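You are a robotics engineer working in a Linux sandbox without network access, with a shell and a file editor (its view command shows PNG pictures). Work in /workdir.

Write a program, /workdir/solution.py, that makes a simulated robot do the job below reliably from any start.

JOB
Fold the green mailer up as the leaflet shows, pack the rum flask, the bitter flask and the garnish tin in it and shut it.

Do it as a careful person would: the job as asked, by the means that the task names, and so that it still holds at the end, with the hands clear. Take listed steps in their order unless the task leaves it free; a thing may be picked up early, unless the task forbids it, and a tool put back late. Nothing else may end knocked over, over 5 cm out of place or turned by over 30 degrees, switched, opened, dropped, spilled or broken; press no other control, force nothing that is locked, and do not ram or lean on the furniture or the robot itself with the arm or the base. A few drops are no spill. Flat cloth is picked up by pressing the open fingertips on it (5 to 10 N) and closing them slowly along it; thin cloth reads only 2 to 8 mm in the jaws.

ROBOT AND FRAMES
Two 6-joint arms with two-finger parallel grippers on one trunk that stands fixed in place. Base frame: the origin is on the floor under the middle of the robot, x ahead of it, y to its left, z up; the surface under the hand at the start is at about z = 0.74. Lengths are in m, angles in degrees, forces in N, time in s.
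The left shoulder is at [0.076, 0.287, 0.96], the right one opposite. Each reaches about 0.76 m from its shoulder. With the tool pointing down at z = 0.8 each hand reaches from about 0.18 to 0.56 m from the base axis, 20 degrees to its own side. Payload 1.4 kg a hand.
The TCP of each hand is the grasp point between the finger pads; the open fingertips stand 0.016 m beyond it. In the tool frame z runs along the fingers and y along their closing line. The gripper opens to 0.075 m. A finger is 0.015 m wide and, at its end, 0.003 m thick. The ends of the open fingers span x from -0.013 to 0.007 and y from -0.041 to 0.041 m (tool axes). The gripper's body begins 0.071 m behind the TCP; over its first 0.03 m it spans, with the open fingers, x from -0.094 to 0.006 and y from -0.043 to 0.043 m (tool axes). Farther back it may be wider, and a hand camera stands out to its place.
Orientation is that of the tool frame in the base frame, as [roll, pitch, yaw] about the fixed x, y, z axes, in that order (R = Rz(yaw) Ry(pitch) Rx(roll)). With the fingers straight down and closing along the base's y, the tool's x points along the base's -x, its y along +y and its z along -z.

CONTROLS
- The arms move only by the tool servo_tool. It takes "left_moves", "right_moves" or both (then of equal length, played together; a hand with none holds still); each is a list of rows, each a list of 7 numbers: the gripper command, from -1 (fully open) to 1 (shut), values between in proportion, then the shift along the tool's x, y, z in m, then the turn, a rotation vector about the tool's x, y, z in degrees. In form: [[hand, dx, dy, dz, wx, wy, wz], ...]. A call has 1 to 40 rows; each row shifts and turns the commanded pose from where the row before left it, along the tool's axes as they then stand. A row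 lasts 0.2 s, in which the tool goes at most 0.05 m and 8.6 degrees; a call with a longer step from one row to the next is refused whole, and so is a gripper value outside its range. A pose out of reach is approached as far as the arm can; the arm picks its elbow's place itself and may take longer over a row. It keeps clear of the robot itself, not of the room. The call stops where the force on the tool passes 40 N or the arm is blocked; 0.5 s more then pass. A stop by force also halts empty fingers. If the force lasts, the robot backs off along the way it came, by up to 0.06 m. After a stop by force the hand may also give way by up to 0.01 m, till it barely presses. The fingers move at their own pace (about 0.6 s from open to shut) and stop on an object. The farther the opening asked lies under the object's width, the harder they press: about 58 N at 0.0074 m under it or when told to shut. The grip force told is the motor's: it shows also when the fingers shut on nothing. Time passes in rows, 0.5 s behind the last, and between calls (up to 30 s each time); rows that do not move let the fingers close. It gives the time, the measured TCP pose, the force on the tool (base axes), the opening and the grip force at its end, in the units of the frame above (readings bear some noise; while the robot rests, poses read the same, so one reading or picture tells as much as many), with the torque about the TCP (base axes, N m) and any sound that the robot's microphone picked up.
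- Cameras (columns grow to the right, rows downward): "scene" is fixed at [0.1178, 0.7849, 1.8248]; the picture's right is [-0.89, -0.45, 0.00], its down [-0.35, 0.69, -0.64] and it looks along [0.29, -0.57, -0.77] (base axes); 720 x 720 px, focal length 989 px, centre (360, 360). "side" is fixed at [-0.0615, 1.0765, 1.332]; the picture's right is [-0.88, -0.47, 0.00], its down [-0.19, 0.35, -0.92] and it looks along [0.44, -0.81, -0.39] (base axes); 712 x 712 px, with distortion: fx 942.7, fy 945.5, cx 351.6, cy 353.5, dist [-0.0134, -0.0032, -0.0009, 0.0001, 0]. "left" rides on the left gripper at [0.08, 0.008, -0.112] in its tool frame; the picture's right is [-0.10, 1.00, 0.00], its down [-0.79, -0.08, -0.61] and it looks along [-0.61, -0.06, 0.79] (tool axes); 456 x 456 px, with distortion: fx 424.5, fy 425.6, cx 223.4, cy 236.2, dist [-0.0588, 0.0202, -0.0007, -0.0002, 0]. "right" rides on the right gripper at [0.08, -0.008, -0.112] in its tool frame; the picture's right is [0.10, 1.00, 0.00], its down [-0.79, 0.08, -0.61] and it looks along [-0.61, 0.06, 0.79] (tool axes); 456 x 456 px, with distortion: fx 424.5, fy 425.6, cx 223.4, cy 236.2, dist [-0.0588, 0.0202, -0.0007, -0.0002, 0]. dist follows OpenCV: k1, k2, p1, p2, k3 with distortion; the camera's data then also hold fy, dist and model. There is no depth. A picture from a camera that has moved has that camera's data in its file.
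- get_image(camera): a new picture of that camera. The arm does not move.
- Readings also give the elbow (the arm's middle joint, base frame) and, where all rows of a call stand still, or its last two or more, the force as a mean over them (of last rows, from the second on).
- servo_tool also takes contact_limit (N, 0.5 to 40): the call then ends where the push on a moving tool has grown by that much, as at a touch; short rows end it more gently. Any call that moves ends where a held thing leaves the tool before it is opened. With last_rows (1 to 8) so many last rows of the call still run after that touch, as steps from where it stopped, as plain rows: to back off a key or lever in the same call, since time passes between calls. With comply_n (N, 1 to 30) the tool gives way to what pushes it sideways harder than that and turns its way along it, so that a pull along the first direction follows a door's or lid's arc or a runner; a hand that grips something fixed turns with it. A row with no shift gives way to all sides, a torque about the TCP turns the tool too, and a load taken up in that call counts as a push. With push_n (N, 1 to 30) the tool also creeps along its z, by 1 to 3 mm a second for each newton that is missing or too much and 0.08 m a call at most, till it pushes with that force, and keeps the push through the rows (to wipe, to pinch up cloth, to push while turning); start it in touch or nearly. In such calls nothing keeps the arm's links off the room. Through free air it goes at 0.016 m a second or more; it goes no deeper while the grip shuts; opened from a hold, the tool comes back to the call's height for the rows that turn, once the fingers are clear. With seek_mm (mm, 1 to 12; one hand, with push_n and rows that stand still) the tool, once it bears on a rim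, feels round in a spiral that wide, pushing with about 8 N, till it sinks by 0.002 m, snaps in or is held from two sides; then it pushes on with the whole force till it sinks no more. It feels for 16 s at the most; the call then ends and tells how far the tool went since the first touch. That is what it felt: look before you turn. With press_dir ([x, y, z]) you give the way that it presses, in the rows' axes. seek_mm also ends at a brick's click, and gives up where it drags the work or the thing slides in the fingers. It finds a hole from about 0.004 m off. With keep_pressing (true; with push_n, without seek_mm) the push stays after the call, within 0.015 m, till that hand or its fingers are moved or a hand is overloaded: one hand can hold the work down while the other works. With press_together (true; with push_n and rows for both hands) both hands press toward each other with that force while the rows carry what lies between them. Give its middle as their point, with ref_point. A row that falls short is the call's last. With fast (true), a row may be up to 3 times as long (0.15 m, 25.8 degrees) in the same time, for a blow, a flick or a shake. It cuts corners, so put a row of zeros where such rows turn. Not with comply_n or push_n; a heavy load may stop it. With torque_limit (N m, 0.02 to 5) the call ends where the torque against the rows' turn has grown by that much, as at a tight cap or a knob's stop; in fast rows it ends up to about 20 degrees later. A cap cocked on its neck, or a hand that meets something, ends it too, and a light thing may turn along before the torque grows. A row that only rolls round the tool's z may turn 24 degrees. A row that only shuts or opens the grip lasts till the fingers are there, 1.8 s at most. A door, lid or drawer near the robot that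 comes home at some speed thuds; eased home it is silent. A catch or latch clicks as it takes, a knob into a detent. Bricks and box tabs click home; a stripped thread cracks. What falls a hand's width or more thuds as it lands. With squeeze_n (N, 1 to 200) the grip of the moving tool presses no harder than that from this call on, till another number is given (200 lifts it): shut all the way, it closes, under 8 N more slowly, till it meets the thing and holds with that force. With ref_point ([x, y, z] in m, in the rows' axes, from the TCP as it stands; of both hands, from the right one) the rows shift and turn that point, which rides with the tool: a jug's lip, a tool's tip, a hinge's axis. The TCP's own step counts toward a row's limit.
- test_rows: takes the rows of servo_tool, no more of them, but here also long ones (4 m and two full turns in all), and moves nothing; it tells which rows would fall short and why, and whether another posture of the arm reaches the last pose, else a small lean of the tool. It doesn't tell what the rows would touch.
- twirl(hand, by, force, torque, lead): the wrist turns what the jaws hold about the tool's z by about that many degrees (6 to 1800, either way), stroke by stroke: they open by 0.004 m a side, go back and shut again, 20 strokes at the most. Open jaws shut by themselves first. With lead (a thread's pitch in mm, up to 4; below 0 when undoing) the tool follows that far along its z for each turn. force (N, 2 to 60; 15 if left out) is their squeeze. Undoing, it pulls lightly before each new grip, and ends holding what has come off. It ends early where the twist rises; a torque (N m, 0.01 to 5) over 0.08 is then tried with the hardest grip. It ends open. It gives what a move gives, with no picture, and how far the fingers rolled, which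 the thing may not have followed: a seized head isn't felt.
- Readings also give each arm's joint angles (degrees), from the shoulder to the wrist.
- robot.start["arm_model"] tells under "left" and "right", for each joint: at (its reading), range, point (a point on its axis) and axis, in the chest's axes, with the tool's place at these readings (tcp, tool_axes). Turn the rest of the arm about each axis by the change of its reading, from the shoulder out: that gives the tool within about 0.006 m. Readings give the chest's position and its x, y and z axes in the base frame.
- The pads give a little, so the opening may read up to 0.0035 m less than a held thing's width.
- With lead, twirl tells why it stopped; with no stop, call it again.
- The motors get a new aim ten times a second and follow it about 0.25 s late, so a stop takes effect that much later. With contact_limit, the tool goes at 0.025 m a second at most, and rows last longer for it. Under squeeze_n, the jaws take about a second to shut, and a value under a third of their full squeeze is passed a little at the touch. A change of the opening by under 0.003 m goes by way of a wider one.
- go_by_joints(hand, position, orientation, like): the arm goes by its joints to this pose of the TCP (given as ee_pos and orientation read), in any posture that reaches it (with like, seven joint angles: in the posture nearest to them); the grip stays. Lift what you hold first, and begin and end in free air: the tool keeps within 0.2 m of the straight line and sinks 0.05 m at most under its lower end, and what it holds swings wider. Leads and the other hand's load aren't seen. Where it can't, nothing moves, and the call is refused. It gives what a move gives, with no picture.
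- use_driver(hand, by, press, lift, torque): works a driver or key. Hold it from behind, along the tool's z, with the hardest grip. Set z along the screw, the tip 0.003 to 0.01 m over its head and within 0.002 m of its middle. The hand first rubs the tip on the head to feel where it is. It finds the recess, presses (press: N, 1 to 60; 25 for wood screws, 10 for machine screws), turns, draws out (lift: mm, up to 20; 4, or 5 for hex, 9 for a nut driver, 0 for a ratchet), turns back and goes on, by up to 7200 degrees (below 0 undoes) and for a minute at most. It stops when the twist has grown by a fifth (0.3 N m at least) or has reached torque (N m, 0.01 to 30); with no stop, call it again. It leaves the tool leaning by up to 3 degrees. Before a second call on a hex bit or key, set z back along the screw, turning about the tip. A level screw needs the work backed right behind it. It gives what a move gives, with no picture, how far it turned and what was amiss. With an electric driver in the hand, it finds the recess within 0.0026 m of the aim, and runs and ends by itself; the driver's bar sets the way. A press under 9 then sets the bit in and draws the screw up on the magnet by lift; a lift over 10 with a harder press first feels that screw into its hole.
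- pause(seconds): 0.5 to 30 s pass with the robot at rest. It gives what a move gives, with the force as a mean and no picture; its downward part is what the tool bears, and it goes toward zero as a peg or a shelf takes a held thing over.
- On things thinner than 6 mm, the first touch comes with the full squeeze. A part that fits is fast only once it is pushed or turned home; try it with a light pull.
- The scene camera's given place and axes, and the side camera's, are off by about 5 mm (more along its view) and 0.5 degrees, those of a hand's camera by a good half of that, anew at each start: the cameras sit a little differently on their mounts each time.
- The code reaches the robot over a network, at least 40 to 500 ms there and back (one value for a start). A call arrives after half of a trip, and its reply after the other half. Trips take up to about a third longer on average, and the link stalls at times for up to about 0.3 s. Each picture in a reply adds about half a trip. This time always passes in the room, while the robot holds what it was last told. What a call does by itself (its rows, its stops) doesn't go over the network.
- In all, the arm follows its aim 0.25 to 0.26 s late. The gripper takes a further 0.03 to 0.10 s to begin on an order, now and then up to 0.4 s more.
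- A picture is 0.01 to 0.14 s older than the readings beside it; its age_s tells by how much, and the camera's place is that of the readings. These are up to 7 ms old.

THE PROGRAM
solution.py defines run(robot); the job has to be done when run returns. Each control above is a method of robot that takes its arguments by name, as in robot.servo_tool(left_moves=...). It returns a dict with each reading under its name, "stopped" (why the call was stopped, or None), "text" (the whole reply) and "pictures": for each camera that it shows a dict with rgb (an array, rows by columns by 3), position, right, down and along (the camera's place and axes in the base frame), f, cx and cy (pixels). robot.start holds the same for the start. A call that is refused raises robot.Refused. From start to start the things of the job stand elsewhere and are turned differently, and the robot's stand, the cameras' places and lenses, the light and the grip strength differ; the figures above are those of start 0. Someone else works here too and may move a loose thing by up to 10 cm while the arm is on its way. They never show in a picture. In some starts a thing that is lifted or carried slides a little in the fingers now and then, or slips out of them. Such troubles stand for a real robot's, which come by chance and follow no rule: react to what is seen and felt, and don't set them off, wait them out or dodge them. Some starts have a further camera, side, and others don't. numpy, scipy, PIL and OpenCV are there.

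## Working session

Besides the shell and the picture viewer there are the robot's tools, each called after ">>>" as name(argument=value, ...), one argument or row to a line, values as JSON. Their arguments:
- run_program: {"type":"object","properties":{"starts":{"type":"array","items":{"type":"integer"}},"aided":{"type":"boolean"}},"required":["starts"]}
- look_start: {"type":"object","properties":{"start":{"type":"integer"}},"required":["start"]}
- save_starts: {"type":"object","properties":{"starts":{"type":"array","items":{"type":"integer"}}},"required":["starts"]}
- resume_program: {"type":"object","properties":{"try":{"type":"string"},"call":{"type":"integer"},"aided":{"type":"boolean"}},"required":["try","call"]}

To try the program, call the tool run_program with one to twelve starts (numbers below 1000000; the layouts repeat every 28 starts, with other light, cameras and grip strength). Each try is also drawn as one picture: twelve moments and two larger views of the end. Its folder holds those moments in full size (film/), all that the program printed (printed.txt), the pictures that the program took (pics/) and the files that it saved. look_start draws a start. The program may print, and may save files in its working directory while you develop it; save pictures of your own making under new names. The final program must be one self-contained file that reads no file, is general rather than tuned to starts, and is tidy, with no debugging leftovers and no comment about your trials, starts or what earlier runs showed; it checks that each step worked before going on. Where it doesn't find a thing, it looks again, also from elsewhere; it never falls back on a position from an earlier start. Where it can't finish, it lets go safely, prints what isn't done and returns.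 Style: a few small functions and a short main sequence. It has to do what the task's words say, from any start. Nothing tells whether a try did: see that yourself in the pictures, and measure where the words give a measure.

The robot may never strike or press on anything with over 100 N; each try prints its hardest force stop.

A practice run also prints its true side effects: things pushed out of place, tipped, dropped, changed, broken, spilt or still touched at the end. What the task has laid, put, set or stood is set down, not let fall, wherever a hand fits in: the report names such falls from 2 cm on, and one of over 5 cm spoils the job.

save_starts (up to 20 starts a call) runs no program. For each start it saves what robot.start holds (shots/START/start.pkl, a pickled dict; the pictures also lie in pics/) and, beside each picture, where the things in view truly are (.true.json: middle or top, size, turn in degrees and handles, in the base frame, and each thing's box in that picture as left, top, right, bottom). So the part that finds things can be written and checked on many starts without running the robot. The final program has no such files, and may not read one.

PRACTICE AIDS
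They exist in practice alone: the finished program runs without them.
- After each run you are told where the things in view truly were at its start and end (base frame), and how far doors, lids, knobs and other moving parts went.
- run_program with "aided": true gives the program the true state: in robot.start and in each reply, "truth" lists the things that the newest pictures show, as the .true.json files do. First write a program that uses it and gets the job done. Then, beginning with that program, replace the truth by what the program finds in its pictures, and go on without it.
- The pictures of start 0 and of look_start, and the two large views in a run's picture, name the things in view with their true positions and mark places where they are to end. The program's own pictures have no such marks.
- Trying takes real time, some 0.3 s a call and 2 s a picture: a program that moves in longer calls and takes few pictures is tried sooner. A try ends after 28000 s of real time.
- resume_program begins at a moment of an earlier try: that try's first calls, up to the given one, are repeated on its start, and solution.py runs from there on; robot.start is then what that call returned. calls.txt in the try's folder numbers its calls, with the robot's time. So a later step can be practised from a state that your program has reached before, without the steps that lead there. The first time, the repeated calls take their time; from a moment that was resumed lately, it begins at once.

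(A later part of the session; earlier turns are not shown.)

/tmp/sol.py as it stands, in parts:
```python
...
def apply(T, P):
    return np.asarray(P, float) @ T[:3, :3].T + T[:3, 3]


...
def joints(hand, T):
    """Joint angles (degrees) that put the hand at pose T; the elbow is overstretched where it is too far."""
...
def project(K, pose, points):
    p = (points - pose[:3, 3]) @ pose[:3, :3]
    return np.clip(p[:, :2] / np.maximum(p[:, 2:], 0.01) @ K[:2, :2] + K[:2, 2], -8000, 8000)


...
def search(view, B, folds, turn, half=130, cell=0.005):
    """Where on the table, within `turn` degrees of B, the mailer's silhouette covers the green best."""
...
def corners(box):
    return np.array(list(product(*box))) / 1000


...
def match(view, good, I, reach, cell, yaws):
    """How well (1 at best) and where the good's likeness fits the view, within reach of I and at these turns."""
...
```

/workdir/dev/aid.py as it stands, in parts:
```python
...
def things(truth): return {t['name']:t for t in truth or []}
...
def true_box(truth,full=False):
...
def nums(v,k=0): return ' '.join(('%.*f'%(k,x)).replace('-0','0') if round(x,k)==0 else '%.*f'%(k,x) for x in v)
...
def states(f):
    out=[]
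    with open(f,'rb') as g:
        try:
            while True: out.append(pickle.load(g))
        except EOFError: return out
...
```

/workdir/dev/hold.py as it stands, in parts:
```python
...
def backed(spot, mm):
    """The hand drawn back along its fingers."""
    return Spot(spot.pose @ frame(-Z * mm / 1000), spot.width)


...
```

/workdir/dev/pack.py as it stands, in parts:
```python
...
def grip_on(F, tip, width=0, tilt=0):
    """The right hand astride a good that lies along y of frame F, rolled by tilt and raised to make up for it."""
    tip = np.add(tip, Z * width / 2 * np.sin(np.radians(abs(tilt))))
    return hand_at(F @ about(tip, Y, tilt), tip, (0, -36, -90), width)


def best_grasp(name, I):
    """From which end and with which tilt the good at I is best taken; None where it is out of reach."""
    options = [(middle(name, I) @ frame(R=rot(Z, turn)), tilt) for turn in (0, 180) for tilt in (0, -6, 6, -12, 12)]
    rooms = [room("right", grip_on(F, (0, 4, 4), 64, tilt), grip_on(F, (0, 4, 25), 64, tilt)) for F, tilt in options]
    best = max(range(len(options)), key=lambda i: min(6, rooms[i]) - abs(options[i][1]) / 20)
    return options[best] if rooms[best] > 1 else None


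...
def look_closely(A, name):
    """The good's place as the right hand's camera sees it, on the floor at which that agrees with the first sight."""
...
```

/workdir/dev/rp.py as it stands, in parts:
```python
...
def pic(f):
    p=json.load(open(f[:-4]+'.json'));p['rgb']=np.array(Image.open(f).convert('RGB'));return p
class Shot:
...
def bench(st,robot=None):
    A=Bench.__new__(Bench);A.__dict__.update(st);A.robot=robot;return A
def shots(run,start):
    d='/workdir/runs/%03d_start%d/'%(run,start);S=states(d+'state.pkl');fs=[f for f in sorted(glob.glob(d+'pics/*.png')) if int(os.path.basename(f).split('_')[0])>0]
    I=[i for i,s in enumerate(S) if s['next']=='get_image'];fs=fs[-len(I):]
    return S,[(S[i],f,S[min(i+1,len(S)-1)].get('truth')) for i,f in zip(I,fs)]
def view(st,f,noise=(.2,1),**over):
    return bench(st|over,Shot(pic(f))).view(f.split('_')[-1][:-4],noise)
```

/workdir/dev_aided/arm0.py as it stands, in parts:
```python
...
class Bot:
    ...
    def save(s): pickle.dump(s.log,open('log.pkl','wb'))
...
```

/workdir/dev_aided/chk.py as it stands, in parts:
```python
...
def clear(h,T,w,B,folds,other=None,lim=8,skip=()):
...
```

```bash
cd /workdir; for s in 121 19 8 112 115 116 122; do echo "--- $s"; sed -n '/== stage 15/,/== stage 18/p' runs/070_start$s/log.txt | grep -o '[lr]wing=[-0-9]*\|[lr]wing:[^ ]*' | tr '\n' ' '; echo; done; cat dev/model.py; ls runs/070_start19 runs/070_start19/film
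```

```text
--- 121
rwing=164 rwing=88 rwing:92>83(2)/? lwing=166 lwing=89 lwing:92>90(2)/89 
--- 19
rwing=6 rwing=169 rwing=91 rwing:92>91(2)/90 lwing=170 lwing=91 lwing:92>96(2)/91 lwing:96>96(1)/91 lwing:96>96(1)/91 
--- 8
rwing=169 rwing=92 rwing:92>96(2)/92 rwing:96>96(1)/92 lwing=165 lwing=88 lwing:92>92(2)/88 rwing:96>96(1)/92 lwing:92>92(1)/88 rwing:96>96(1)/92 rwing:96>96(1)/92 
--- 112
rwing=171 rwing=92 rwing:92>91(7)/92 lwing=163 lwing=87 lwing:92>93(2)/87 lwing:93>92(1)/87 lwing:93>93(1)/87 
--- 115
rwing=4 rwing=170 rwing=92 rwing:92>91(2)/? lwing=168 lwing=90 lwing:92>92(2)/90 
--- 116
rwing=172 rwing=92 rwing:92>93(2)/? lwing=161 lwing=87 lwing:92>91(3)/86 lwing:91>91(1)/86 lwing:91>91(1)/86 
--- 122
rwing=2 rwing=171 rwing=92 rwing:92>96(2)/? lwing=170 lwing=91 lwing:92>91(2)/91 
import numpy as np
from kin import *
TABLE, CARD = 0.74, 2.8


def make_panels():
    """name: (parent, point on the crease, outward direction, outline), in mm on the flat blank."""
    both = lambda half: half + [(-x, y) for x, y in half[::-1]]
    panels = {"base": (None, None, None, both([(98.2, -56.5), (98.2, 56.5)])),
              "front": ("base", (0, -56.5), -Y, both([(3, -109), (8, -112), (11, -119.4), (95, -119.4), (95, -56.5)])),
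              "back": ("base", (0, 56.5), Y, both([(95, 56.5), (95, 119.5)])),
              "lid": ("back", (0, 119.5), Y, both([(87.2, 119.5), (87.2, 229.2)])),
              "flap": ("lid", (0, 229.2), Y,
                       both([(82.6, 229.2), (82.6, 265), (80, 274), (76.5, 279.4), (70.5, 283.6), (62, 285.8)]))}
    ear = [(95, 59.3), (147.8, 62.5), (147.8, 101.8), (123, 115.7), (95, 117.3)]
    wing = [(87.2, 122), (100.5, 125.1), (110.5, 130.9), (120.5, 139.6), (130.5, 151.6), (141.4, 168.5),
            (141.4, 203.8), (87.2, 222.8)]
    strip = lambda a, b, c, d: [(a, -c), (b, -d), (b, d), (a, c)]
    for s, side in ((-1, "left "), (1, "right ")):
        for name, parent, x, outline in (("front ear", "front", 95, [(a, -b) for a, b in ear]),
                                         ("back ear", "back", 95, ear), ("wing", "lid", 87.2, wing),
                                         ("outer", "base", 98.2, strip(98.2, 161.3, 57.7, 57.7)),
                                         ("top", side + "outer", 161.3, strip(161.3, 168, 53.9, 53.9)),
                                         ("inner", side + "top", 168, strip(168, 229.6, 53.8, 50.8))):
            panels[side + name] = (parent, (s * x, 0), s * X, [(s * a, b) for a, b in outline])
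    return panels


PANELS = make_panels()


def panel_frames(folds):
    """For each panel, the motion (mm) from its place on the flat blank to its place at these fold angles."""
    frames = {"base": frame((0, 0, CARD / 2))}
    for name, (parent, point, out, _) in PANELS.items():
        if parent:
            R, p = rot(np.cross(out, Z), folds.get(name, 0.0)), np.array([*point, 0])
            frames[name] = frames[parent] @ frame(p - R @ p, R)
    return frames
runs/070_start19:
calls.txt
film
film.png
log.txt
pics
printed.txt
solution.py
state.pkl

runs/070_start19/film:
00_0s.png
01_198s.png
02_446s.png
03_667s.png
04_941s.png
05_995s.png
06_1088s.png
07_1223s.png
08_1342s.png
09_1427s.png
10_1515s.png
11_1572s.png
```

```bash
cd /workdir; tail -40 runs/070_start19/printed.txt | cut -c1-400; ls runs/070_start19/pics | tail -12; python3 - <<'E'
import sys;sys.path[:0]=['dev','.']
from aid import *
for s in (19,8,112,115,116,122,121):
    S=states('runs/070_start%d/state.pkl'%s)
    for st in S:
        if st['where'].startswith('stow') and st['truth']:
            t=things(st['truth'])
    last={}
    for st in S:
        if st.get('stage')==15 or st.get('stage')==14:
            T=true_box(st['truth'])
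            for n,v in things(st['truth']).items():
                if n in GOODS and T is not None: last[n]=(nums(apply(inv(T),v['centre'])*1000), round((v.get('turn',v.get('yaw',0))-np.degrees(np.arctan2(T[1,0],T[0,0]))+180)%360-180))
    print(s,last)
E
```

```text
While trying to crease the front wall: stopped in row 5 (left hand): the force on the tool passed its limit at 40 N (the readings are from after the stop); the commanded pose is now the measured one.
While trying to crease the front wall: stopped in row 4 (left hand): the force on the tool passed its limit at 40 N (the readings are from after the stop); the commanded pose is now the measured one.
700_scene.json
700_scene.png
701_left.json
701_left.png
702_right.json
702_right.png
716_scene.json
716_scene.png
717_left.json
717_left.png
718_right.json
718_right.png
19 {'rum flask': ('-2 12 13', 180), 'bitter flask': ('54 11 13', 180), 'garnish tin': ('-64 12 12', 178)}
8 {'rum flask': ('-56 10 13', 179), 'bitter flask': ('63 11 13', -178), 'garnish tin': ('3 0 12', 178)}
112 {'rum flask': ('-60 5 13', 2), 'bitter flask': ('56 3 13', -2), 'garnish tin': ('0 12 12', 180)}
115 {'rum flask': ('-61 8 13', 178), 'bitter flask': ('57 9 13', 179), 'garnish tin': ('-1 6 12', 179)}
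116 {'rum flask': ('-61 2 13', 179), 'bitter flask': ('58 4 13', -178), 'garnish tin': ('-1 2 12', 180)}
122 {'rum flask': ('-6 -2 13', 0), 'bitter flask': ('-63 -10 13', 4), 'garnish tin': ('52 6 12', 1)}
121 {'rum flask': ('-65 10 13', 179), 'bitter flask': ('56 4 13', -1), 'garnish tin': ('-3 12 12', -179)}
```

View /workdir/runs/070_start19/film/11_1572s.png

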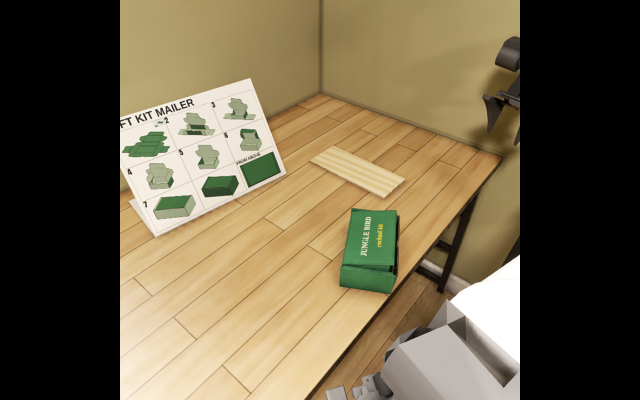

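```bash
cd /workdir; python3 - <<'E'
import sys;sys.path[:0]=['dev','.']
from aid import *
for s in (19,8,115,121):
    S=states('runs/070_start%d/state.pkl'%s);print('--',s);prev=None
    for st in S:
        if st.get('stage')==14 and st['truth']:
            T=true_box(st['truth'])
            if T is None: continue
            o=[]
            for n,v in things(st['truth']).items():
                if n in GOODS:
                    p=apply(inv(T),v['centre'])*1000
                    if abs(p[0])<110 and abs(p[1])<70 and p[2]<60: o.append('%s[%s]'%(n[:3],nums(p)))
            if o and o!=prev: print(st['calls'],st['where'],*o)
            prev=o
E
grep 'stow' runs/070_start19/log.txt | cut -c1-140
```

```text
-- 19
479 stow:93 gar[-53 8 29]
480 stow:96 gar[-53 10 18]
481 stow:99 gar[-55 11 12]
482 pack:119 gar[-54 10 12]
503 stow:93 bit[55 10 27] gar[-54 10 12]
504 stow:96 bit[54 11 17] gar[-54 11 12]
505 stow:99 bit[56 11 13] gar[-54 10 12]
507 locate:26 bit[55 11 13] gar[-54 10 12]
519 pull:69 bit[55 11 13] gar[-54 9 12]
520 pack:119 bit[55 11 13] gar[-54 10 12]
526 pull:69 bit[55 11 13] gar[-54 9 12]
527 pack:119 bit[55 11 13] gar[-54 10 12]
533 pull:69 bit[55 11 13] gar[-54 9 12]
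534 pack:119 bit[55 11 13] gar[-54 10 12]
540 pull:69 bit[55 11 13] gar[-54 9 12]
541 pack:119 bit[55 11 13] gar[-54 10 12]
589 stow:92 bit[56 11 13] gar[-54 10 12]
590 stow:93 rum[-3 6 17] bit[55 11 13] gar[-54 10 12]
591 stow:96 rum[-4 10 15] bit[55 11 13] gar[-54 11 12]
592 stow:99 rum[-3 11 13] bit[55 11 13] gar[-64 11 12]
593 pack:119 rum[-2 11 13] bit[55 11 13] gar[-63 12 12]
-- 8
488 stow:93 rum[-50 6 25]
489 stow:96 rum[-53 11 21]
490 stow:99 rum[-52 12 13]
491 pack:119 rum[-49 10 13]
510 stow:93 rum[-49 11 13] bit[61 3 27]
511 stow:96 rum[-49 10 13] bit[59 10 20]
512 stow:99 rum[-49 11 13] bit[59 9 13]
513 pack:119 rum[-50 10 13] bit[59 9 13]
514 locate:26 rum[-50 10 13] bit[58 10 13]
517 locate:26 rum[-50 10 13] bit[59 10 13]
520 locate:26 rum[-50 10 13] bit[58 10 13]
525 look_closely:45 rum[-50 10 13] bit[59 10 13]
527 fetch:78 rum[-50 10 13] bit[59 9 13]
528 fetch:79 rum[-50 10 13] bit[59 10 13]
530 stow:91 rum[-50 10 13] bit[59 9 13]
532 stow:93 rum[-49 11 13] bit[59 9 13] gar[5 -2 25]
533 stow:96 rum[-49 10 13] bit[59 9 13] gar[4 0 12]
534 stow:99 rum[-56 11 13] bit[63 10 13] gar[4 0 12]
-- 115
440 stow:93 rum[-55 7 31]
441 stow:96 rum[-56 8 18]
442 stow:99 rum[-58 7 13]
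443 pack:119 rum[-56 7 13]
444 locate:26 rum[-56 6 13]
456 stow:92 rum[-56 7 13]
457 stow:93 rum[-56 7 13] bit[54 6 33]
458 stow:96 rum[-56 6 13] bit[54 7 18]
459 stow:99 rum[-56 7 13] bit[58 8 13]
460 pack:119 rum[-56 7 13] bit[57 9 13]
467 look_closely:45 rum[-57 7 13] bit[57 9 13]
473 stow:92 rum[-56 7 13] bit[57 9 13]
474 stow:93 rum[-56 7 13] bit[57 9 13] gar[-2 6 25]
475 stow:96 rum[-57 7 13] bit[57 9 13] gar[-1 7 12]
476 stow:99 rum[-60 8 13] bit[58 9 13] gar[-1 7 12]
477 pack:119 rum[-60 8 13] bit[58 8 13] gar[-1 7 12]
-- 121
431 stow:93 rum[-56 7 30]
432 stow:96 rum[-57 11 19]
433 stow:99 rum[-58 10 13]
434 pack:119 rum[-55 10 13]
435 locate:26 rum[-56 9 13]
441 look_closely:45 rum[-55 9 13]
447 stow:92 rum[-55 10 13]
448 stow:93 rum[-55 10 13] bit[50 1 29]
449 stow:96 rum[-55 9 13] bit[50 3 18]
450 stow:99 rum[-55 9 13] bit[52 3 13]
451 pack:119 rum[-55 10 13] bit[52 3 13]
452 locate:26 rum[-55 9 13] bit[51 3 13]
458 look_closely:45 rum[-55 9 13] bit[51 4 13]
464 stow:92 rum[-55 10 13] bit[52 3 13]
465 stow:93 rum[-55 10 13] bit[51 4 13] gar[-3 5 20]
466 stow:96 rum[-56 10 13] bit[51 3 13] gar[-6 12 16]
467 stow:99 rum[-65 11 13] bit[57 4 13] gar[-5 12 12]
468 pack:119 rum[-64 12 13] bit[57 4 13] gar[-3 11 12]
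#478 stow:91 r[201 -22 94]e[1 -2 -1]F[0 4 -1]w47.2 
#479 stow:92 r[-51 6 30]e[1 -2 2]F[0 0 1]w47.2 
#480 stow:93 r[-52 9 18]e[0 1 5]F[0 0 5]w47.3 
#481 stow:96 r[-52 9 15]e[0 1 2]F[0 -4 1]w52.4 
#482 stow:99 r[201 -21 100]e[1 -1 0]F[0 -1 -3]w54.7 
#502 stow:91 r[201 -22 93]e[1 -2 -2]F[0 6 -1]w42.0 
#503 stow:92 r[55 6 26]e[0 -2 -1]F[1 -3 0]w42.0 
#504 stow:93 r[54 7 15]e[-1 -1 3]F[2 -5 5]w42.0 
#505 stow:96 r[56 8 14]e[1 0 2]F[2 -3 2]w45.7 
#506 stow:99 r[199 -20 100]e[-1 0 0]F[-1 6 0]w49.2 
#589 stow:91 r[197 -26 89]e[-3 -6 -6]F[1 -1 -1]w43.1 
#590 stow:92 r[-2 2 19]e[-2 -6 -3]F[0 0 -1]w43.1 
#591 stow:93 r[-3 6 13]e[-3 -2 6]F[1 -7 12]w43.0 
#592 stow:96 r[-3 7 8]e[-3 -1 1]F[-2 1 5]w45.4 
#593 stow:99 r[199 -24 97]e[-1 -4 -3]F[-1 4 -1]w49.3 
```

```bash
cd /workdir; for s in 19 8 6 112 115 116 119 121 122 135; do echo "--- $s"; sed -n '/== stage 2/,/== stage 4/p' runs/070_start$s/log.txt | python3 -c "
import sys,re
o=[]
for l in sys.stdin:
    m=re.match(r'#\d+ ratchet:(35|36|37|39) (.)\[(.*?)\]e\[(.*?)\]F\[(.*?)\]w(\S+)(.*)',l)
    if l.startswith('=='): o.append('\n'+l[3:11])
    if m:
        o.append(('| ' if m[1]=='35' else '')+'%s(%s)'%(m[5].split()[2],m[4].split()[2])+('!' if 'stopped' in l else ''))
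    m=re.search(r'ratchet:43.*?(fr|flap):\S*/(\S+)',l)
    if m: o.append('='+m[2])
print(' '.join(o)[1:420])
"; done; grep -h 'raise_back.*stopped' runs/070*/log.txt | cut -c1-200; sed -n '/== stage 4/,/== stage 5/p' runs/070_start6/log.txt | cut -c1-170 | head -30
```

```text
--- 19
stage 2  | 15(5) 25(3) 24(3) 11(-2) =0 | 15(6) 20(2) 24(1) 14(-6) =3 | 14(5) 27(3) 3(6)! | 14(6) 27(3) 28(2) 16(1) =16 | 15(6) 24(2) 4(5)! | 14(6) 28(3) 27(2) 15(1) =26 
stage 3  | 3(2) 16(-1) 14(-2) 16(-3) =16 | 3(2) 13(-2) 14(-3) 14(-5) =26 
stage 4 
--- 8
stage 2  | 7(4) 18(2) 17(1) 16(-5) =15 | 4(5) 16(0) 16(0) 16(-3) =24 
stage 3  | 4(3) 16(0) 16(-1) 14(-2) =17 | 4(3) 14(-1) 13(-2) 16(-5) =26 
stage 4 
--- 6
stage 2  | 11(4) 24(2) 24(1) 19(2) =16 | 9(4) 20(1) 21(1) 18(0) =26 
stage 3  | 6(5) 19(2) 18(1) 15(0) =16 | 6(5) 18(1) 17(0) 16(-2) =27 
stage 4 
--- 112
stage 2  | 21(5) 30(2) 31(1) 15(1) =16 | 21(5) 25(2) 7(4)! | 24(4) 30(2) 29(1) 14(1) =24 
stage 3  | 5(3) 17(1) 16(0) 15(-1) =16 | 5(3) 13(0) 13(-1) 16(-4) =26 
stage 4 
--- 115
stage 2  | 16(3) 28(2) 28(2) 9(-5) =0 | 19(3) 23(1) 24(1) 11(-7) =12 | 13(4) 27(2) 26(2) 11(1) =22 | 20(3) 24(1) 23(0) 12(0) =31 
stage 3  | 3(3) 16(0) 15(-1) 17(-3) =16 | 3(3) 14(-1) 14(-1) 15(-4) =28 
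stage 4 
--- 116
stage 2  | 19(4) 29(0) 29(0) 14(-6) =0 | 18(5) 24(2) 24(1) 14(-7) =4 | 20(4) 27(1) 29(-1) 16(1) =18 | 14(5) 21(2) 21(1) 16(-1) =26 
stage 3  | 2(3) 15(0) 14(-1) 12(-8) =3 | 4(3) 13(-2) 13(-2) 13(-5) =20 
stage 4 
--- 119
stage 2  | 27(4) 32(3) 20(5)! | 27(4) 20(5)! | 25(4) 32(3) 31(2) 6(-3) =10 | 26(4) 25(2) 8(3)! | 28(3) 36(2) 32(1) 21(-17)! | 25(4) 36(2) 14(4)! 
end 2 ca
--- 121
stage 2  | 13(6) 27(2) 26(1) 15(-5) =0 | 12(6) 23(1) 24(0) 0(2)! 18(-6) =11 | 14(6) 28(2) 25(2) 19(0) =23 
stage 3  | 6(4) 16(2) 15(0) 12(-6) =4 | 5(4) 13(0) 14(-1) 14(-3) =19 
stage 4 
--- 122
stage 2  | 10(3) 22(2) 19(1) 1(5)! | 8(3) 22(2) 3(3)! 19(1) 13(0) =26 
stage 3  | 4(3) 17(1) 15(0) 17(-1) =16 | 4(3) 12(-1) 14(-1) 15(-3) =27 
stage 4 
--- 135
stage 2  | 21(5) 33(2) 30(1) 14(3) =17 | 22(5) 28(2) 27(1) 12(-2) =25 
stage 3  | 2(4) 15(1) 16(0) 14(-1) =16 | 2(4) 14(0) 13(-1) 14(-3) =27 
stage 4 
#164 raise_back:62 l[-27 289 7]e[3 17 2]F[2 2 0]w0.6 box[1 3 0|0 0 0] stopped in row 5 (left hand): the force on the tool passed its limit at 40 N (the readings are from after the stop); the commanded
#153 raise_back:62 l[-29 285 7]e[1 14 2]F[-1 -2 1]w0.0 stopped in row 5 (left hand): the force on the tool passed its limit at 40 N (the readings are from after the stop); the commanded pose is now th
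== stage 4 raise the back wall call 143 t 260
#144 raise_back:57 l[-31 307 66]e[-1 0 0]F[-2 -6 0]w28.5 
#145 raise_back:58 r[-1 -2 70]e[-1 -2 0]F[-4 -6 1]w0.0 box[-1 -3 0|0 0 0] 
  look raise_back:59 v3 n502 sh0.97 err[-0.1 -0.1 0.0] flap:27>28(1)/27
#149 pin:197<raise_back:60 r[-1 -1 16]e[-1 -1 2]F[-1 0 2]w0.0 
#150 pin:198<raise_back:60 r[1 3 7]e[1 3 7]F[0 0 4]w0.0 
#151 pin:199<raise_back:60 r[1 2 -1]e[1 2 -3]F[0 -2 18]w0.0 
#152 raise_back:61 l[-31 306 7]e[-1 -1 1]F[-1 -4 2]w0.0 
#153 raise_back:62 l[-29 285 7]e[1 14 2]F[-1 -2 1]w0.0 stopped in row 5 (left hand): the force on the tool passed its limit at 40 N (the readings are from after the stop)
While trying to raise the back wall: stopped in row 5 (left hand): the force on the tool passed its limit at 40 N (the readings are from after the stop); the commanded po
#156 get_clear:20 l[-29 280 14]e[0 -5 7]F[0 1 3]w19.7 
#157 get_clear:21 l[-57 316 73]e[1 0 -1]F[0 -1 -1]w20.0 
#158 get_clear:20 r[6 13 15]e[3 5 7]F[3 2 2]w20.4 
#159 get_clear:21 r[-15 -24 80]e[0 0 -1]F[-1 -1 -2]w19.8 
#160  l[-165 280 184]e[0 0 -1]F[2 3 1]w74.4 
#161  r[-106 -472 184]e[0 0 -1]F[2 1 0]w75.0 
  look  v3 n847 sh0.93 err[1.5 1.0 -0.3] fr:50>47(1)/? flap:28>28(1)/27
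#165 raise_back:57 l[-32 306 65]e[-2 -1 0]F[-3 -5 2]w0.2 
#166 raise_back:58 r[0 0 69]e[0 0 -1]F[2 1 1]w0.1 
  look raise_back:59 v3 n505 sh0.97 err[-0.3 0.2 0.0] flap:28>28(1)/27
#170 pin:197<raise_back:60 r[-1 -1 15]e[-1 -1 1]F[-3 -4 3]w0.1 
#171 pin:198<raise_back:60 r[2 4 7]e[2 4 7]F[-2 -3 4]w0.1 
#172 pin:199<raise_back:60 r[2 1 -1]e[2 1 -3]F[-2 -1 19]w0.1 
#173 raise_back:61 l[-30 306 6]e[0 0 1]F[-1 -2 3]w0.2 
#174 raise_back:62 l[-29 276 6]e[1 4 0]F[1 4 1]w0.2 
#175 raise_back:63 l[-30 6 210]e[0 2 0]F[-3 1 1]w0.2 bk=89 lid=11 flap=37 
#176 raise_back:65 l[-31 186 100]e[-1 2 0]F[2 3 -2]w0.2 bk=40 lid=1 flap=28 
#177 raise_back:66 l[-30 -13 124]e[0 3 1]F[0 3 6]w0.2 bk=120 flap=-21 
#178 raise_back:67 l[-31 183 148]e[-1 0 0]F[-2 -2 0]w0.2 bk=57 flap=-2 
#179 unpin:203<raise_back:69 r[2 4 7]e[2 4 4]F[-2 -2 2]w0.1 
```

```bash
cd /workdir; sed -n '/== stage 14/,$p' runs/070_start6/log.txt | cut -c1-150 | grep -v get_clear | head -48; echo; sed -n '/== stage 14/,$p' runs/070_start135/log.txt | cut -c1-330 | grep -v get_clear| head -48 | tail -22
```

```text
== stage 14 pack the goods call 412 t 814
#413 release:128 r[51 -59 26]e[-1 1 0]F[1 -1 0]w30.5 
#414 release:129 r[52 -61 89]e[0 0 -2]F[-4 4 -2]w30.5 
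  look release:131 v3 n578 sh0.95 err[0.8 0.0 -0.4] fr:85>88(0)/88 bk:87>87(1)/88 lid:3>3(1)/1 !rwing:0>-5(1)/-10 !rtop:88>88(1)/83 !rinner:90>90(2)/9
#418 bring:166 r[437 -108 184]e[0 0 -1]F[1 2 1]w75.1 
#419 pinch:98 l[-35 -59 94]e[0 -1 1]F[0 0 1]w26.4 
  look pinch:99 v3 n626 sh0.89 err[-0.9 1.3 0.8] fr:88>89(0)/88 bk:87>88(1)/88 lid:3>1(1)/1 !lbkE:94>94(1)/90 !rtop:88>88(1)/83
#423 pinch:102 l[-35 -58 70]e[0 0 1]F[-1 0 1]w26.4 
#424 pinch:103 l[-35 -59 39]e[0 0 1]F[0 0 2]w26.4 
#425 pinch:104 l[-36 -59 39]e[-1 0 1]F[-1 -1 0]w6.8 
#426 pinch:108 l[-35 -58 37]e[0 0 -1]F[-2 -3 5]w2.3 box[0 -3 -1|0 0 0] 
#427 pinch:114 l[-34 -59 37]e[1 -2 0]F[1 2 16]w2.2 box[0 -3 0|1 0 0] 
#428 pinch:117 l[-35 -58 38]e[0 -1 0]F[0 0 7]w2.2 box[0 -3 0|1 0 0] 
  look pinch:118 v3 n459 sh0.85 err[0.7 2.8 0.9] bk:88>89(1)/88 lid:1>-0(1)/1 !lbkE:94>94(2)/90 !rtop:88>88(1)/83 !rinner:90>90(2)/97
#432 bring:171 l[-37 -58 39]e[-1 -1 1]F[-2 0 2]w2.2 box[-3 -3 0|0 0 -1] 
#433 release:128 l[-38 -60 39]e[0 1 1]F[0 0 0]w29.1 box[-3 -3 -1|0 0 -1] 
#434 release:129 l[-39 -60 104]e[-2 1 0]F[0 0 -3]w29.1 box[-3 -3 0|0 0 -1] 
  look release:131 v3 n508 sh0.90 err[-0.1 1.3 0.4] fr:85>90(0)/89 bk:89>86(1)/88 lid:-0>3(1)/1 !lbkE:94>94(2)/90 !rtop:88>88(1)/83
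#438 pack:106 l[-347 54 185]e[-2 0 0]F[0 -1 0]w74.7 
spot -55 0.56 [ 0.337 -0.357  0.75 ] -0.59
spot 55 0.66 [ 0.42  -0.397  0.75 ] -0.64
spot 0 0.82 [ 0.507 -0.43   0.75 ] -0.86
  look pack:114 v3 n816 sh0.79 err[0.8 0.3 0.1] bk:86>91(1)/88 lid:3>-4(1)/1 !lbkE:94>94(2)/90
#444 fetch:75 r[448 -310 86]e[-1 -1 -1]F[0 -1 1]w75.1 
spot -55 0.55 [ 0.338 -0.356  0.75 ] -0.18
#446 fetch:77 r[431 -286 45]e[1 0 0]F[0 0 3]w64.0 
#447 fetch:78 r[423 -275 15]e[0 0 1]F[1 0 2]w64.0 
#448 fetch:79 r[423 -275 15]e[0 0 1]F[1 0 4]w41.3 
#449 fetch:80 r[436 -295 70]e[-1 0 0]F[2 1 -4]w41.3 
#450 stow:91 r[199 -22 94]e[-1 -2 -1]F[0 6 -2]w41.3 
#451 stow:92 r[-55 6 26]e[0 -2 -1]F[0 0 1]w41.3 
#452 stow:93 r[-55 7 14]e[0 -1 1]F[0 -1 1]w41.3 
#453 stow:96 r[-58 9 15]e[-3 1 2]F[1 -3 3]w46.2 
#454 stow:99 r[199 -19 99]e[-1 1 -1]F[-1 3 0]w48.9 
#455 pack:119 r[333 -274 185]e[0 1 0]F[0 1 1]w74.8 
spot 55 0.69 [ 0.42  -0.397  0.75 ] -0.69
spot 0 0.82 [ 0.507 -0.43   0.75 ] -0.9
  look pack:114 v3 n884 sh0.76 err[1.0 0.7 0.5] bk:91>89(1)/88 lid:-4>-1(1)/1 !lbkE:94>94(1)/90
#461 fetch:75 r[523 -257 87]e[-1 -2 1]F[-3 -1 1]w74.8 
spot 55 0.57 [ 0.421 -0.395  0.75 ] -0.18
#463 fetch:77 r[508 -232 47]e[1 0 2]F[0 0 2]w64.2 
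#464 fetch:78 r[500 -219 15]e[0 1 1]F[1 0 1]w64.5 
#465 fetch:79 r[501 -218 15]e[1 1 1]F[2 2 2]w41.3 
#466 fetch:80 r[511 -240 68]e[-2 0 -2]F[2 1 -2]w41.3 
#467 stow:91 r[199 -21 94]e[-1 -1 -1]F[-1 3 0]w41.3 
#468 stow:92 r[55 7 26]e[0 -1 -1]F[0 -1 1]w41.3 
#469 stow:93 r[55 8 14]e[0 0 1]F[0 0 4]w41.3 
#470 stow:96 r[56 9 15]e[1 1 3]F[1 0 4]w46.6 

#411 fetch:78 r[279 -150 16]e[1 -3 2]F[2 -2 5]w64.0 box[0 -3 0|0 0 0] 
#412 fetch:79 r[279 -148 16]e[0 -2 2]F[1 2 5]w41.6 box[0 -3 0|0 0 0] 
#413 fetch:80 r[301 -154 69]e[-1 -3 -1]F[0 0 -3]w41.6 box[0 -3 0|0 0 0] 
#414 stow:91 r[200 -25 94]e[0 -5 -1]F[1 -5 0]w41.6 box[0 -3 0|0 0 0] 
#415 stow:92 r[-54 4 28]e[1 -4 0]F[-2 0 1]w41.6 box[0 -3 -1|0 0 0] 
#416 stow:93 r[-53 4 13]e[2 -4 0]F[1 -2 2]w41.6 box[0 -3 0|0 0 0] 
#417 stow:96 r[-55 7 15]e[0 -1 2]F[1 -3 2]w45.5 box[-2 -3 -1|0 0 -1] 
#418 stow:99 r[201 -22 100]e[1 -2 0]F[0 4 -1]w48.4 box[-2 -4 0|0 0 -1] 
#419 pack:119 r[329 -284 185]e[0 -3 0]F[3 1 1]w74.9 box[-2 -4 0|0 0 -2] 
spot 55 0.84 [ 0.483 -0.138  0.75 ] 0.75
spot 0 0.8 [ 0.569 -0.099  0.75 ] 0.67
  look pack:114 v3 n742 sh0.89 err[0.4 3.0 0.3] bk:89>89(1)/? lid:-2>-1(1)/? !lbkE:96>96(1)/90 !louter:99>98(1)/90 !router:95>93(1)/90
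#425 fetch:75 r[341 -60 87]e[1 -2 0]F[-1 -3 0]w74.9 box[-1 -3 0|0 0 0] 
spot 55 0.75 [ 0.482 -0.134  0.75 ] 0.7
#427 fetch:77 r[310 -53 45]e[1 -2 0]F[0 1 1]w63.9 box[-1 -3 0|0 0 0] 
#428 fetch:78 r[297 -51 16]e[1 -2 2]F[1 -2 3]w64.1 box[-1 -3 0|0 0 0] 
#429 fetch:79 r[297 -50 16]e[1 -1 2]F[1 3 3]w41.5 box[-1 -3 0|0 0 0] 
#430 fetch:80 r[320 -56 70]e[1 -3 0]F[-3 -4 -1]w41.5 box[-1 -3 0|0 0 0] 
#431 stow:91 r[201 -25 93]e[1 -5 -2]F[1 4 -1]w41.5 box[0 -3 0|0 0 0] 
#432 stow:92 r[56 3 26]e[1 -5 -1]F[4 -6 1]w41.5 box[0 -3 -1|0 0 0] 
#433 stow:93 r[55 4 13]e[0 -4 1]F[1 -1 1]w41.5 
#434 stow:96 r[58 6 15]e[3 -2 2]F[1 0 3]w45.6 
```

```bash
cd /workdir; sed -n '/== stage 14/,$p' runs/070_start6/log.txt | cut -c1-150 | grep -v get_clear | sed -n '49,62p'; echo; sed -n '/== stage 14/,$p' runs/070_start135/log.txt | cut -c1-400 | grep -v get_clear| sed -n '49,60p'; cat dev/rp.py dev/kin.py
```

```text
#471 stow:99 r[200 -19 99]e[0 1 -1]F[0 4 -1]w49.5 
#472 pack:119 r[334 -273 184]e[-1 1 -1]F[0 1 1]w74.9 
spot 0 0.83 [ 0.506 -0.43   0.75 ] -0.96
  look pack:114 v3 n841 sh0.82 err[0.9 0.8 -0.3] bk:89>91(1)/88 lid:-1>-4(1)/1 !lbkE:94>94(2)/90
#478 fetch:75 r[603 -202 86]e[0 0 -1]F[-2 -1 0]w74.9 
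spot 0 0.2 [ 0.513 -0.457  0.75 ] 0.08
While trying to pack the goods: the garnish tin has moved.
#484  l[-348 50 185]e[-2 0 1]F[0 2 1]w74.7 
#485  r[333 -273 184]e[-1 0 -1]F[3 2 2]w74.9 
  look  v3 n843 sh0.80 err[0.4 0.4 -0.1] fr:90>91(1)/? bk:91>92(1)/88 lid:-4>-4(2)/1 flap:1>-2(2)/-2 !lbkE:94>94(2)/90
spot 0 0.83 [ 0.506 -0.43   0.75 ] -0.93
  look pack:114 v3 n819 sh0.80 err[0.3 0.6 -0.2] bk:92>92(1)/88 lid:-4>-5(1)/1 !lbkE:94>94(2)/90
#494 fetch:75 r[603 -203 86]e[0 -1 -1]F[-2 -2 0]w74.9 
spot 0 0.19 [ 0.514 -0.457  0.75 ] 0.1

#435 stow:99 r[199 -22 98]e[-1 -2 -2]F[0 4 -1]w49.0 
#436 pack:119 r[336 -276 185]e[0 -2 0]F[2 1 0]w74.9 
spot 0 0.8 [ 0.569 -0.099  0.75 ] 0.59
  look pack:114 v3 n775 sh0.85 err[0.4 2.6 0.0] bk:89>89(1)/? lid:-1>-2(1)/? !lbkE:96>96(1)/90 !louter:99>98(1)/90 !router:95>93(1)/90
#442 fetch:75 r[358 25 93]e[1 -2 0]F[0 0 -1]w74.9 
spot 0 0.62 [ 0.568 -0.093  0.75 ] -1.1
#444 fetch:77 r[353 24 91]e[47 -22 38]F[-2 -6 0]w74.9 RIGHT HAND OUT OF REACH, APPROACHED AS FAR AS THE ARM CAN: ROW 2 (ROW 2: JOINT 6 AT ITS END (1 IS AT THE SHOULDER); SHORT BY 0.002 M AND 7.0 DEGREES) 
While trying to pack the goods: an arm fell short of its aim.
#450  l[-412 17 186]e[-2 -2 2]F[-1 0 2]w75.0 
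#451  r[337 -274 185]e[0 0 0]F[0 1 1]w74.9 
  look  v3 n752 sh0.72 err[1.4 2.1 -0.6] fr:88>93(1)/? bk:89>90(1)/? lid:-2>-3(1)/? flap:-1>-8(5)/? !lbkE:96>96(1)/90 !louter:99>98(1)/90 !router:95>94(1)/90
spot 0 0.8 [ 0.569 -0.099  0.75 ] 0.59
"""Replay helpers: the views of a logged run."""
import sys,json,time;sys.path[:0]=['/workdir','/workdir/dev']
from aid import *
from PIL import Image
def pic(f):
    p=json.load(open(f[:-4]+'.json'));p['rgb']=np.array(Image.open(f).convert('RGB'));return p
class Shot:
    def __init__(s,p): s.p=p
    def get_image(s,camera): return {'pictures':{camera:s.p}}
def bench(st,robot=None):
    A=Bench.__new__(Bench);A.__dict__.update(st);A.robot=robot;return A
def shots(run,start):
    d='/workdir/runs/%03d_start%d/'%(run,start);S=states(d+'state.pkl');fs=[f for f in sorted(glob.glob(d+'pics/*.png')) if int(os.path.basename(f).split('_')[0])>0]
    I=[i for i,s in enumerate(S) if s['next']=='get_image'];fs=fs[-len(I):]
    return S,[(S[i],f,S[min(i+1,len(S)-1)].get('truth')) for i,f in zip(I,fs)]
def view(st,f,noise=(.2,1),**over):
    return bench(st|over,Shot(pic(f))).view(f.split('_')[-1][:-4],noise)
import cv2
import numpy as np
from numpy.linalg import inv, norm
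from scipy.spatial.transform import Rotation

SIDE = {"left": 1.0, "right": -1.0}
LOW = np.array([-148, -88, 2, -88, 2, -118.0])
HIGH = np.array([173, 118, 175, 88, 178, 118.0])


def unit(v):
    v = np.asarray(v, float)
    return v / np.linalg.norm(v)


def rot(axis, deg):
    return cv2.Rodrigues(unit(axis) * np.radians(deg))[0]


def frame(p=(0, 0, 0), R=None):
    T = np.eye(4)
    T[:3, 3] = p
    if R is not None:
        T[:3, :3] = R
    return T


def apply(T, P):
    return np.asarray(P, float) @ T[:3, :3].T + T[:3, 3]


def axes(z, x):
    z = unit(z)
    x = unit(np.asarray(x, float) - z * np.dot(z, x))
    return np.column_stack([x, np.cross(z, x), z])


def nudge(x):
    """A small motion from a turn (degrees) and a shift (mm)."""
    return frame(x[3:6] / 1000, cv2.Rodrigues(np.radians(x[:3]))[0])


def turn_of(R):
    return np.degrees(cv2.Rodrigues(np.ascontiguousarray(R))[0].ravel())


X, Y, Z = np.eye(3)


def joints(hand, T):
    """Joint angles (degrees) that put the hand at pose T; the elbow is overstretched where it is too far."""
    s = SIDE[hand]
    R = T[:3, :3]
    w = T[:3, 3] - R @ [0.044, 0, 0.1663] - [0.06, 0.3 * s, 0.96]
    q1 = np.arctan2(w[1], w[0])
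    R = rot(Z, -np.degrees(q1)) @ R
    z = R[:, 2]
    q5 = np.arcsin(np.clip(z[1], -1, 1))
    pitch = np.arctan2(-z[0], -z[2])
    r = np.hypot(w[0], w[1]) - 0.02 + 0.074 * np.sin(pitch)
    h = w[2] + 0.074 * np.cos(pitch)
    a, b, d = 0.264, np.hypot(0.245, 0.06), np.hypot(r, h)
    over, d = max(0.0, d - a - b + 1e-6), np.clip(d, 0.05, a + b - 1e-6)
    q2 = np.arctan2(r, h) - np.arccos((a * a + d * d - b * b) / (2 * a * d))
    q3 = np.pi - np.arccos((a * a + b * b - d * d) / (2 * a * b)) + np.arctan2(0.06, 0.245) - 10 * over
    q4 = pitch - q2 - q3 + np.pi
    M = (rot(Y, np.degrees(pitch)) @ rot(X, np.degrees(q5))).T @ R
    q6 = np.arctan2(-M[1, 0], -M[0, 0])
    q = np.degrees([-s * q1, q2, q3, q4, s * q5, s * q6])
    q[4] += 90
    return q


def margin(hand, T):
    """Degrees left to the nearest joint limit at pose T (negative: out of reach)."""
    q = joints(hand, T)
    return float(min((q - LOW).min(), (HIGH - q).min(), (q[2] - 20) / 2))


def chain(hand, q):
    """Frames of the six joints and of the TCP at joint angles q."""
    s = SIDE[hand]
    steps = [((0.06, 0.3 * s, 0.96), Z, -s * q[0]), ((0.02, 0, 0), Y, q[1]), ((0, 0, 0.264), Y, q[2] - 90),
             ((0.245, 0, 0.06), Y, q[3] - 90), ((0, 0, -0.074), X, s * (q[4] - 90)), ((0, 0, 0), Z, s * q[5])]
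    T, out = np.eye(4), []
    for p, a, deg in steps:
        T = T @ frame(p, rot(a, deg))
        out.append(T)
    return out + [T @ frame((-0.044, 0, -0.1663), np.diag([-1.0, 1, -1]))]


def forward(hand, q):
    return chain(hand, q)[-1]


def jacobian(hand, q, point):
    """How a point of the hand (base frame) moves and turns with each joint, per radian."""
    s = SIDE[hand]
    columns = []
    for F, axis in zip(chain(hand, q), (-s * Z, Y, Y, Y, s * X, s * Z)):
        a = F[:3, :3] @ axis
        columns.append(np.r_[np.cross(a, point - F[:3, 3]), a])
    return np.array(columns).T


def flex(hand, q):
    """Degrees by which the hand's weight bends each joint beyond its reading."""
    return jacobian(hand, q, apply(chain(hand, q)[5], (0, 0, -0.038)))[2] * [0, -1.0, -0.8, -7.7, -13.4, 0]


def gap(A, B):
    """The turn (degrees) and shift (mm) from frame A to frame B, in A's axes."""
    D = inv(A) @ B
    return np.r_[turn_of(D[:3, :3]), D[:3, 3] * 1000]
```

```bash
cd /workdir; python3 - <<'E'
import sys;sys.path[:0]=['dev','.']
from rp import *
S,L=shots(70,6)
for st,f,tr in L:
    if st['calls'] in (478,479) and 'right' in f:
        print(f,st['where']);v=view(st,f,None)
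        im=v.rgb.copy();im2=(im*(0.4+0.6*np.float32(v.clear)[...,None]/v.clear.max())).astype('uint8')
        I=st['goods']['garnish tin'];P=project(v.K,v.pose,apply(I,corners(((-23,23),(-42,42),(18,)))))
        for p in P: cv2.circle(im2,tuple(np.int32(p)),3,(255,0,0),-1)
        Image.fromarray(np.hstack([im,im2])).save('/tmp/m.png')
E
grep -m1 'RIGHT HAND OUT' runs/070_start135/log.txt | cut -c1-700; grep -n 'servo' runs/070_start135/calls.txt | sed -n '1,1p'; sed -n '443,446p' runs/070_start135/calls.txt | cut -c1-600
```

```text
/workdir/runs/070_start6/pics/510_right.png look_closely:45
#444 fetch:77 r[353 24 91]e[47 -22 38]F[-2 -6 0]w74.9 RIGHT HAND OUT OF REACH, APPROACHED AS FAR AS THE ARM CAN: ROW 2 (ROW 2: JOINT 6 AT ITS END (1 IS AT THE SHOULDER); SHORT BY 0.002 M AND 7.0 DEGREES) 
3:3 2.7 s servo_tool
443 888.1 s get_image
444 889.4 s servo_tool
445 890.1 s go_by_joints
446 891.5 s servo_tool
```

View /tmp/m.png

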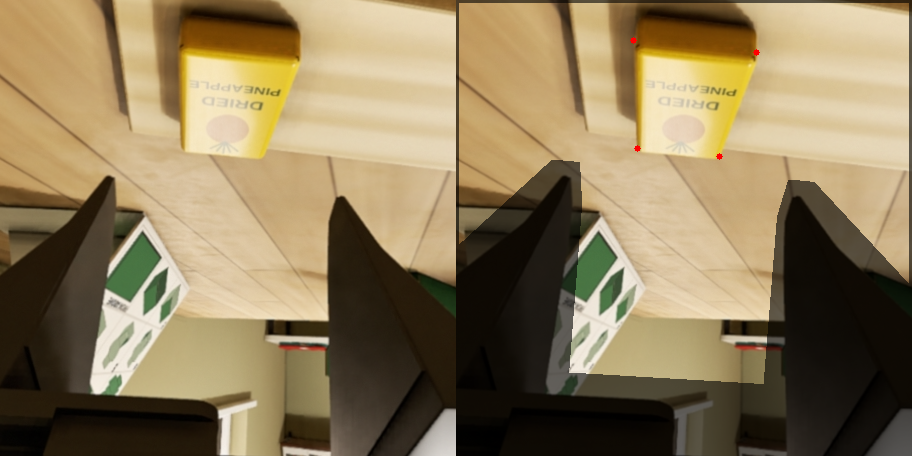

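```bash
cd /workdir; python3 - <<'E'
import sys;sys.path[:0]=['dev','.']
from rp import *
from pack import *
S,L=shots(70,135)
for st,f,tr in L:
    if st['calls'] in (442,443) and 'right' in f:
        A=bench(st,Shot(pic(f)));n='garnish tin'
        for I in (A.goods[n],look_closely(A,n)):
            F,t=best_grasp(n,I);print(F[:3,3].round(3),F[:3,1].round(2),t,[joints('right',s.pose).round(0) for s in(grip_on(F,(0,4,4),64,t),grip_on(F,(0,-10,35),64,t),backed(grip_on(F,(0,4,20),75,t),70))])
E
```

```text
spot 0 0.62 [ 0.568 -0.093  0.75 ] -1.1
[ 0.569 -0.099  0.75 ] [-0.39  0.92  0.  ] -12 [array([  14.,   68.,   49.,   58.,   53., -101.]), array([  13.,   67.,   43.,   66.,   53., -103.]), array([   9.,   65.,   38.,   76.,   52., -107.])]
[ 0.568 -0.093  0.75 ] [ 0.39 -0.92  0.  ] 12 [array([ 29.,  66.,  52.,  55., 127.,  98.]), array([ 31.,  65.,  47.,  62., 127., 100.]), array([ 34.,  62.,  43.,  71., 128., 104.])]
```

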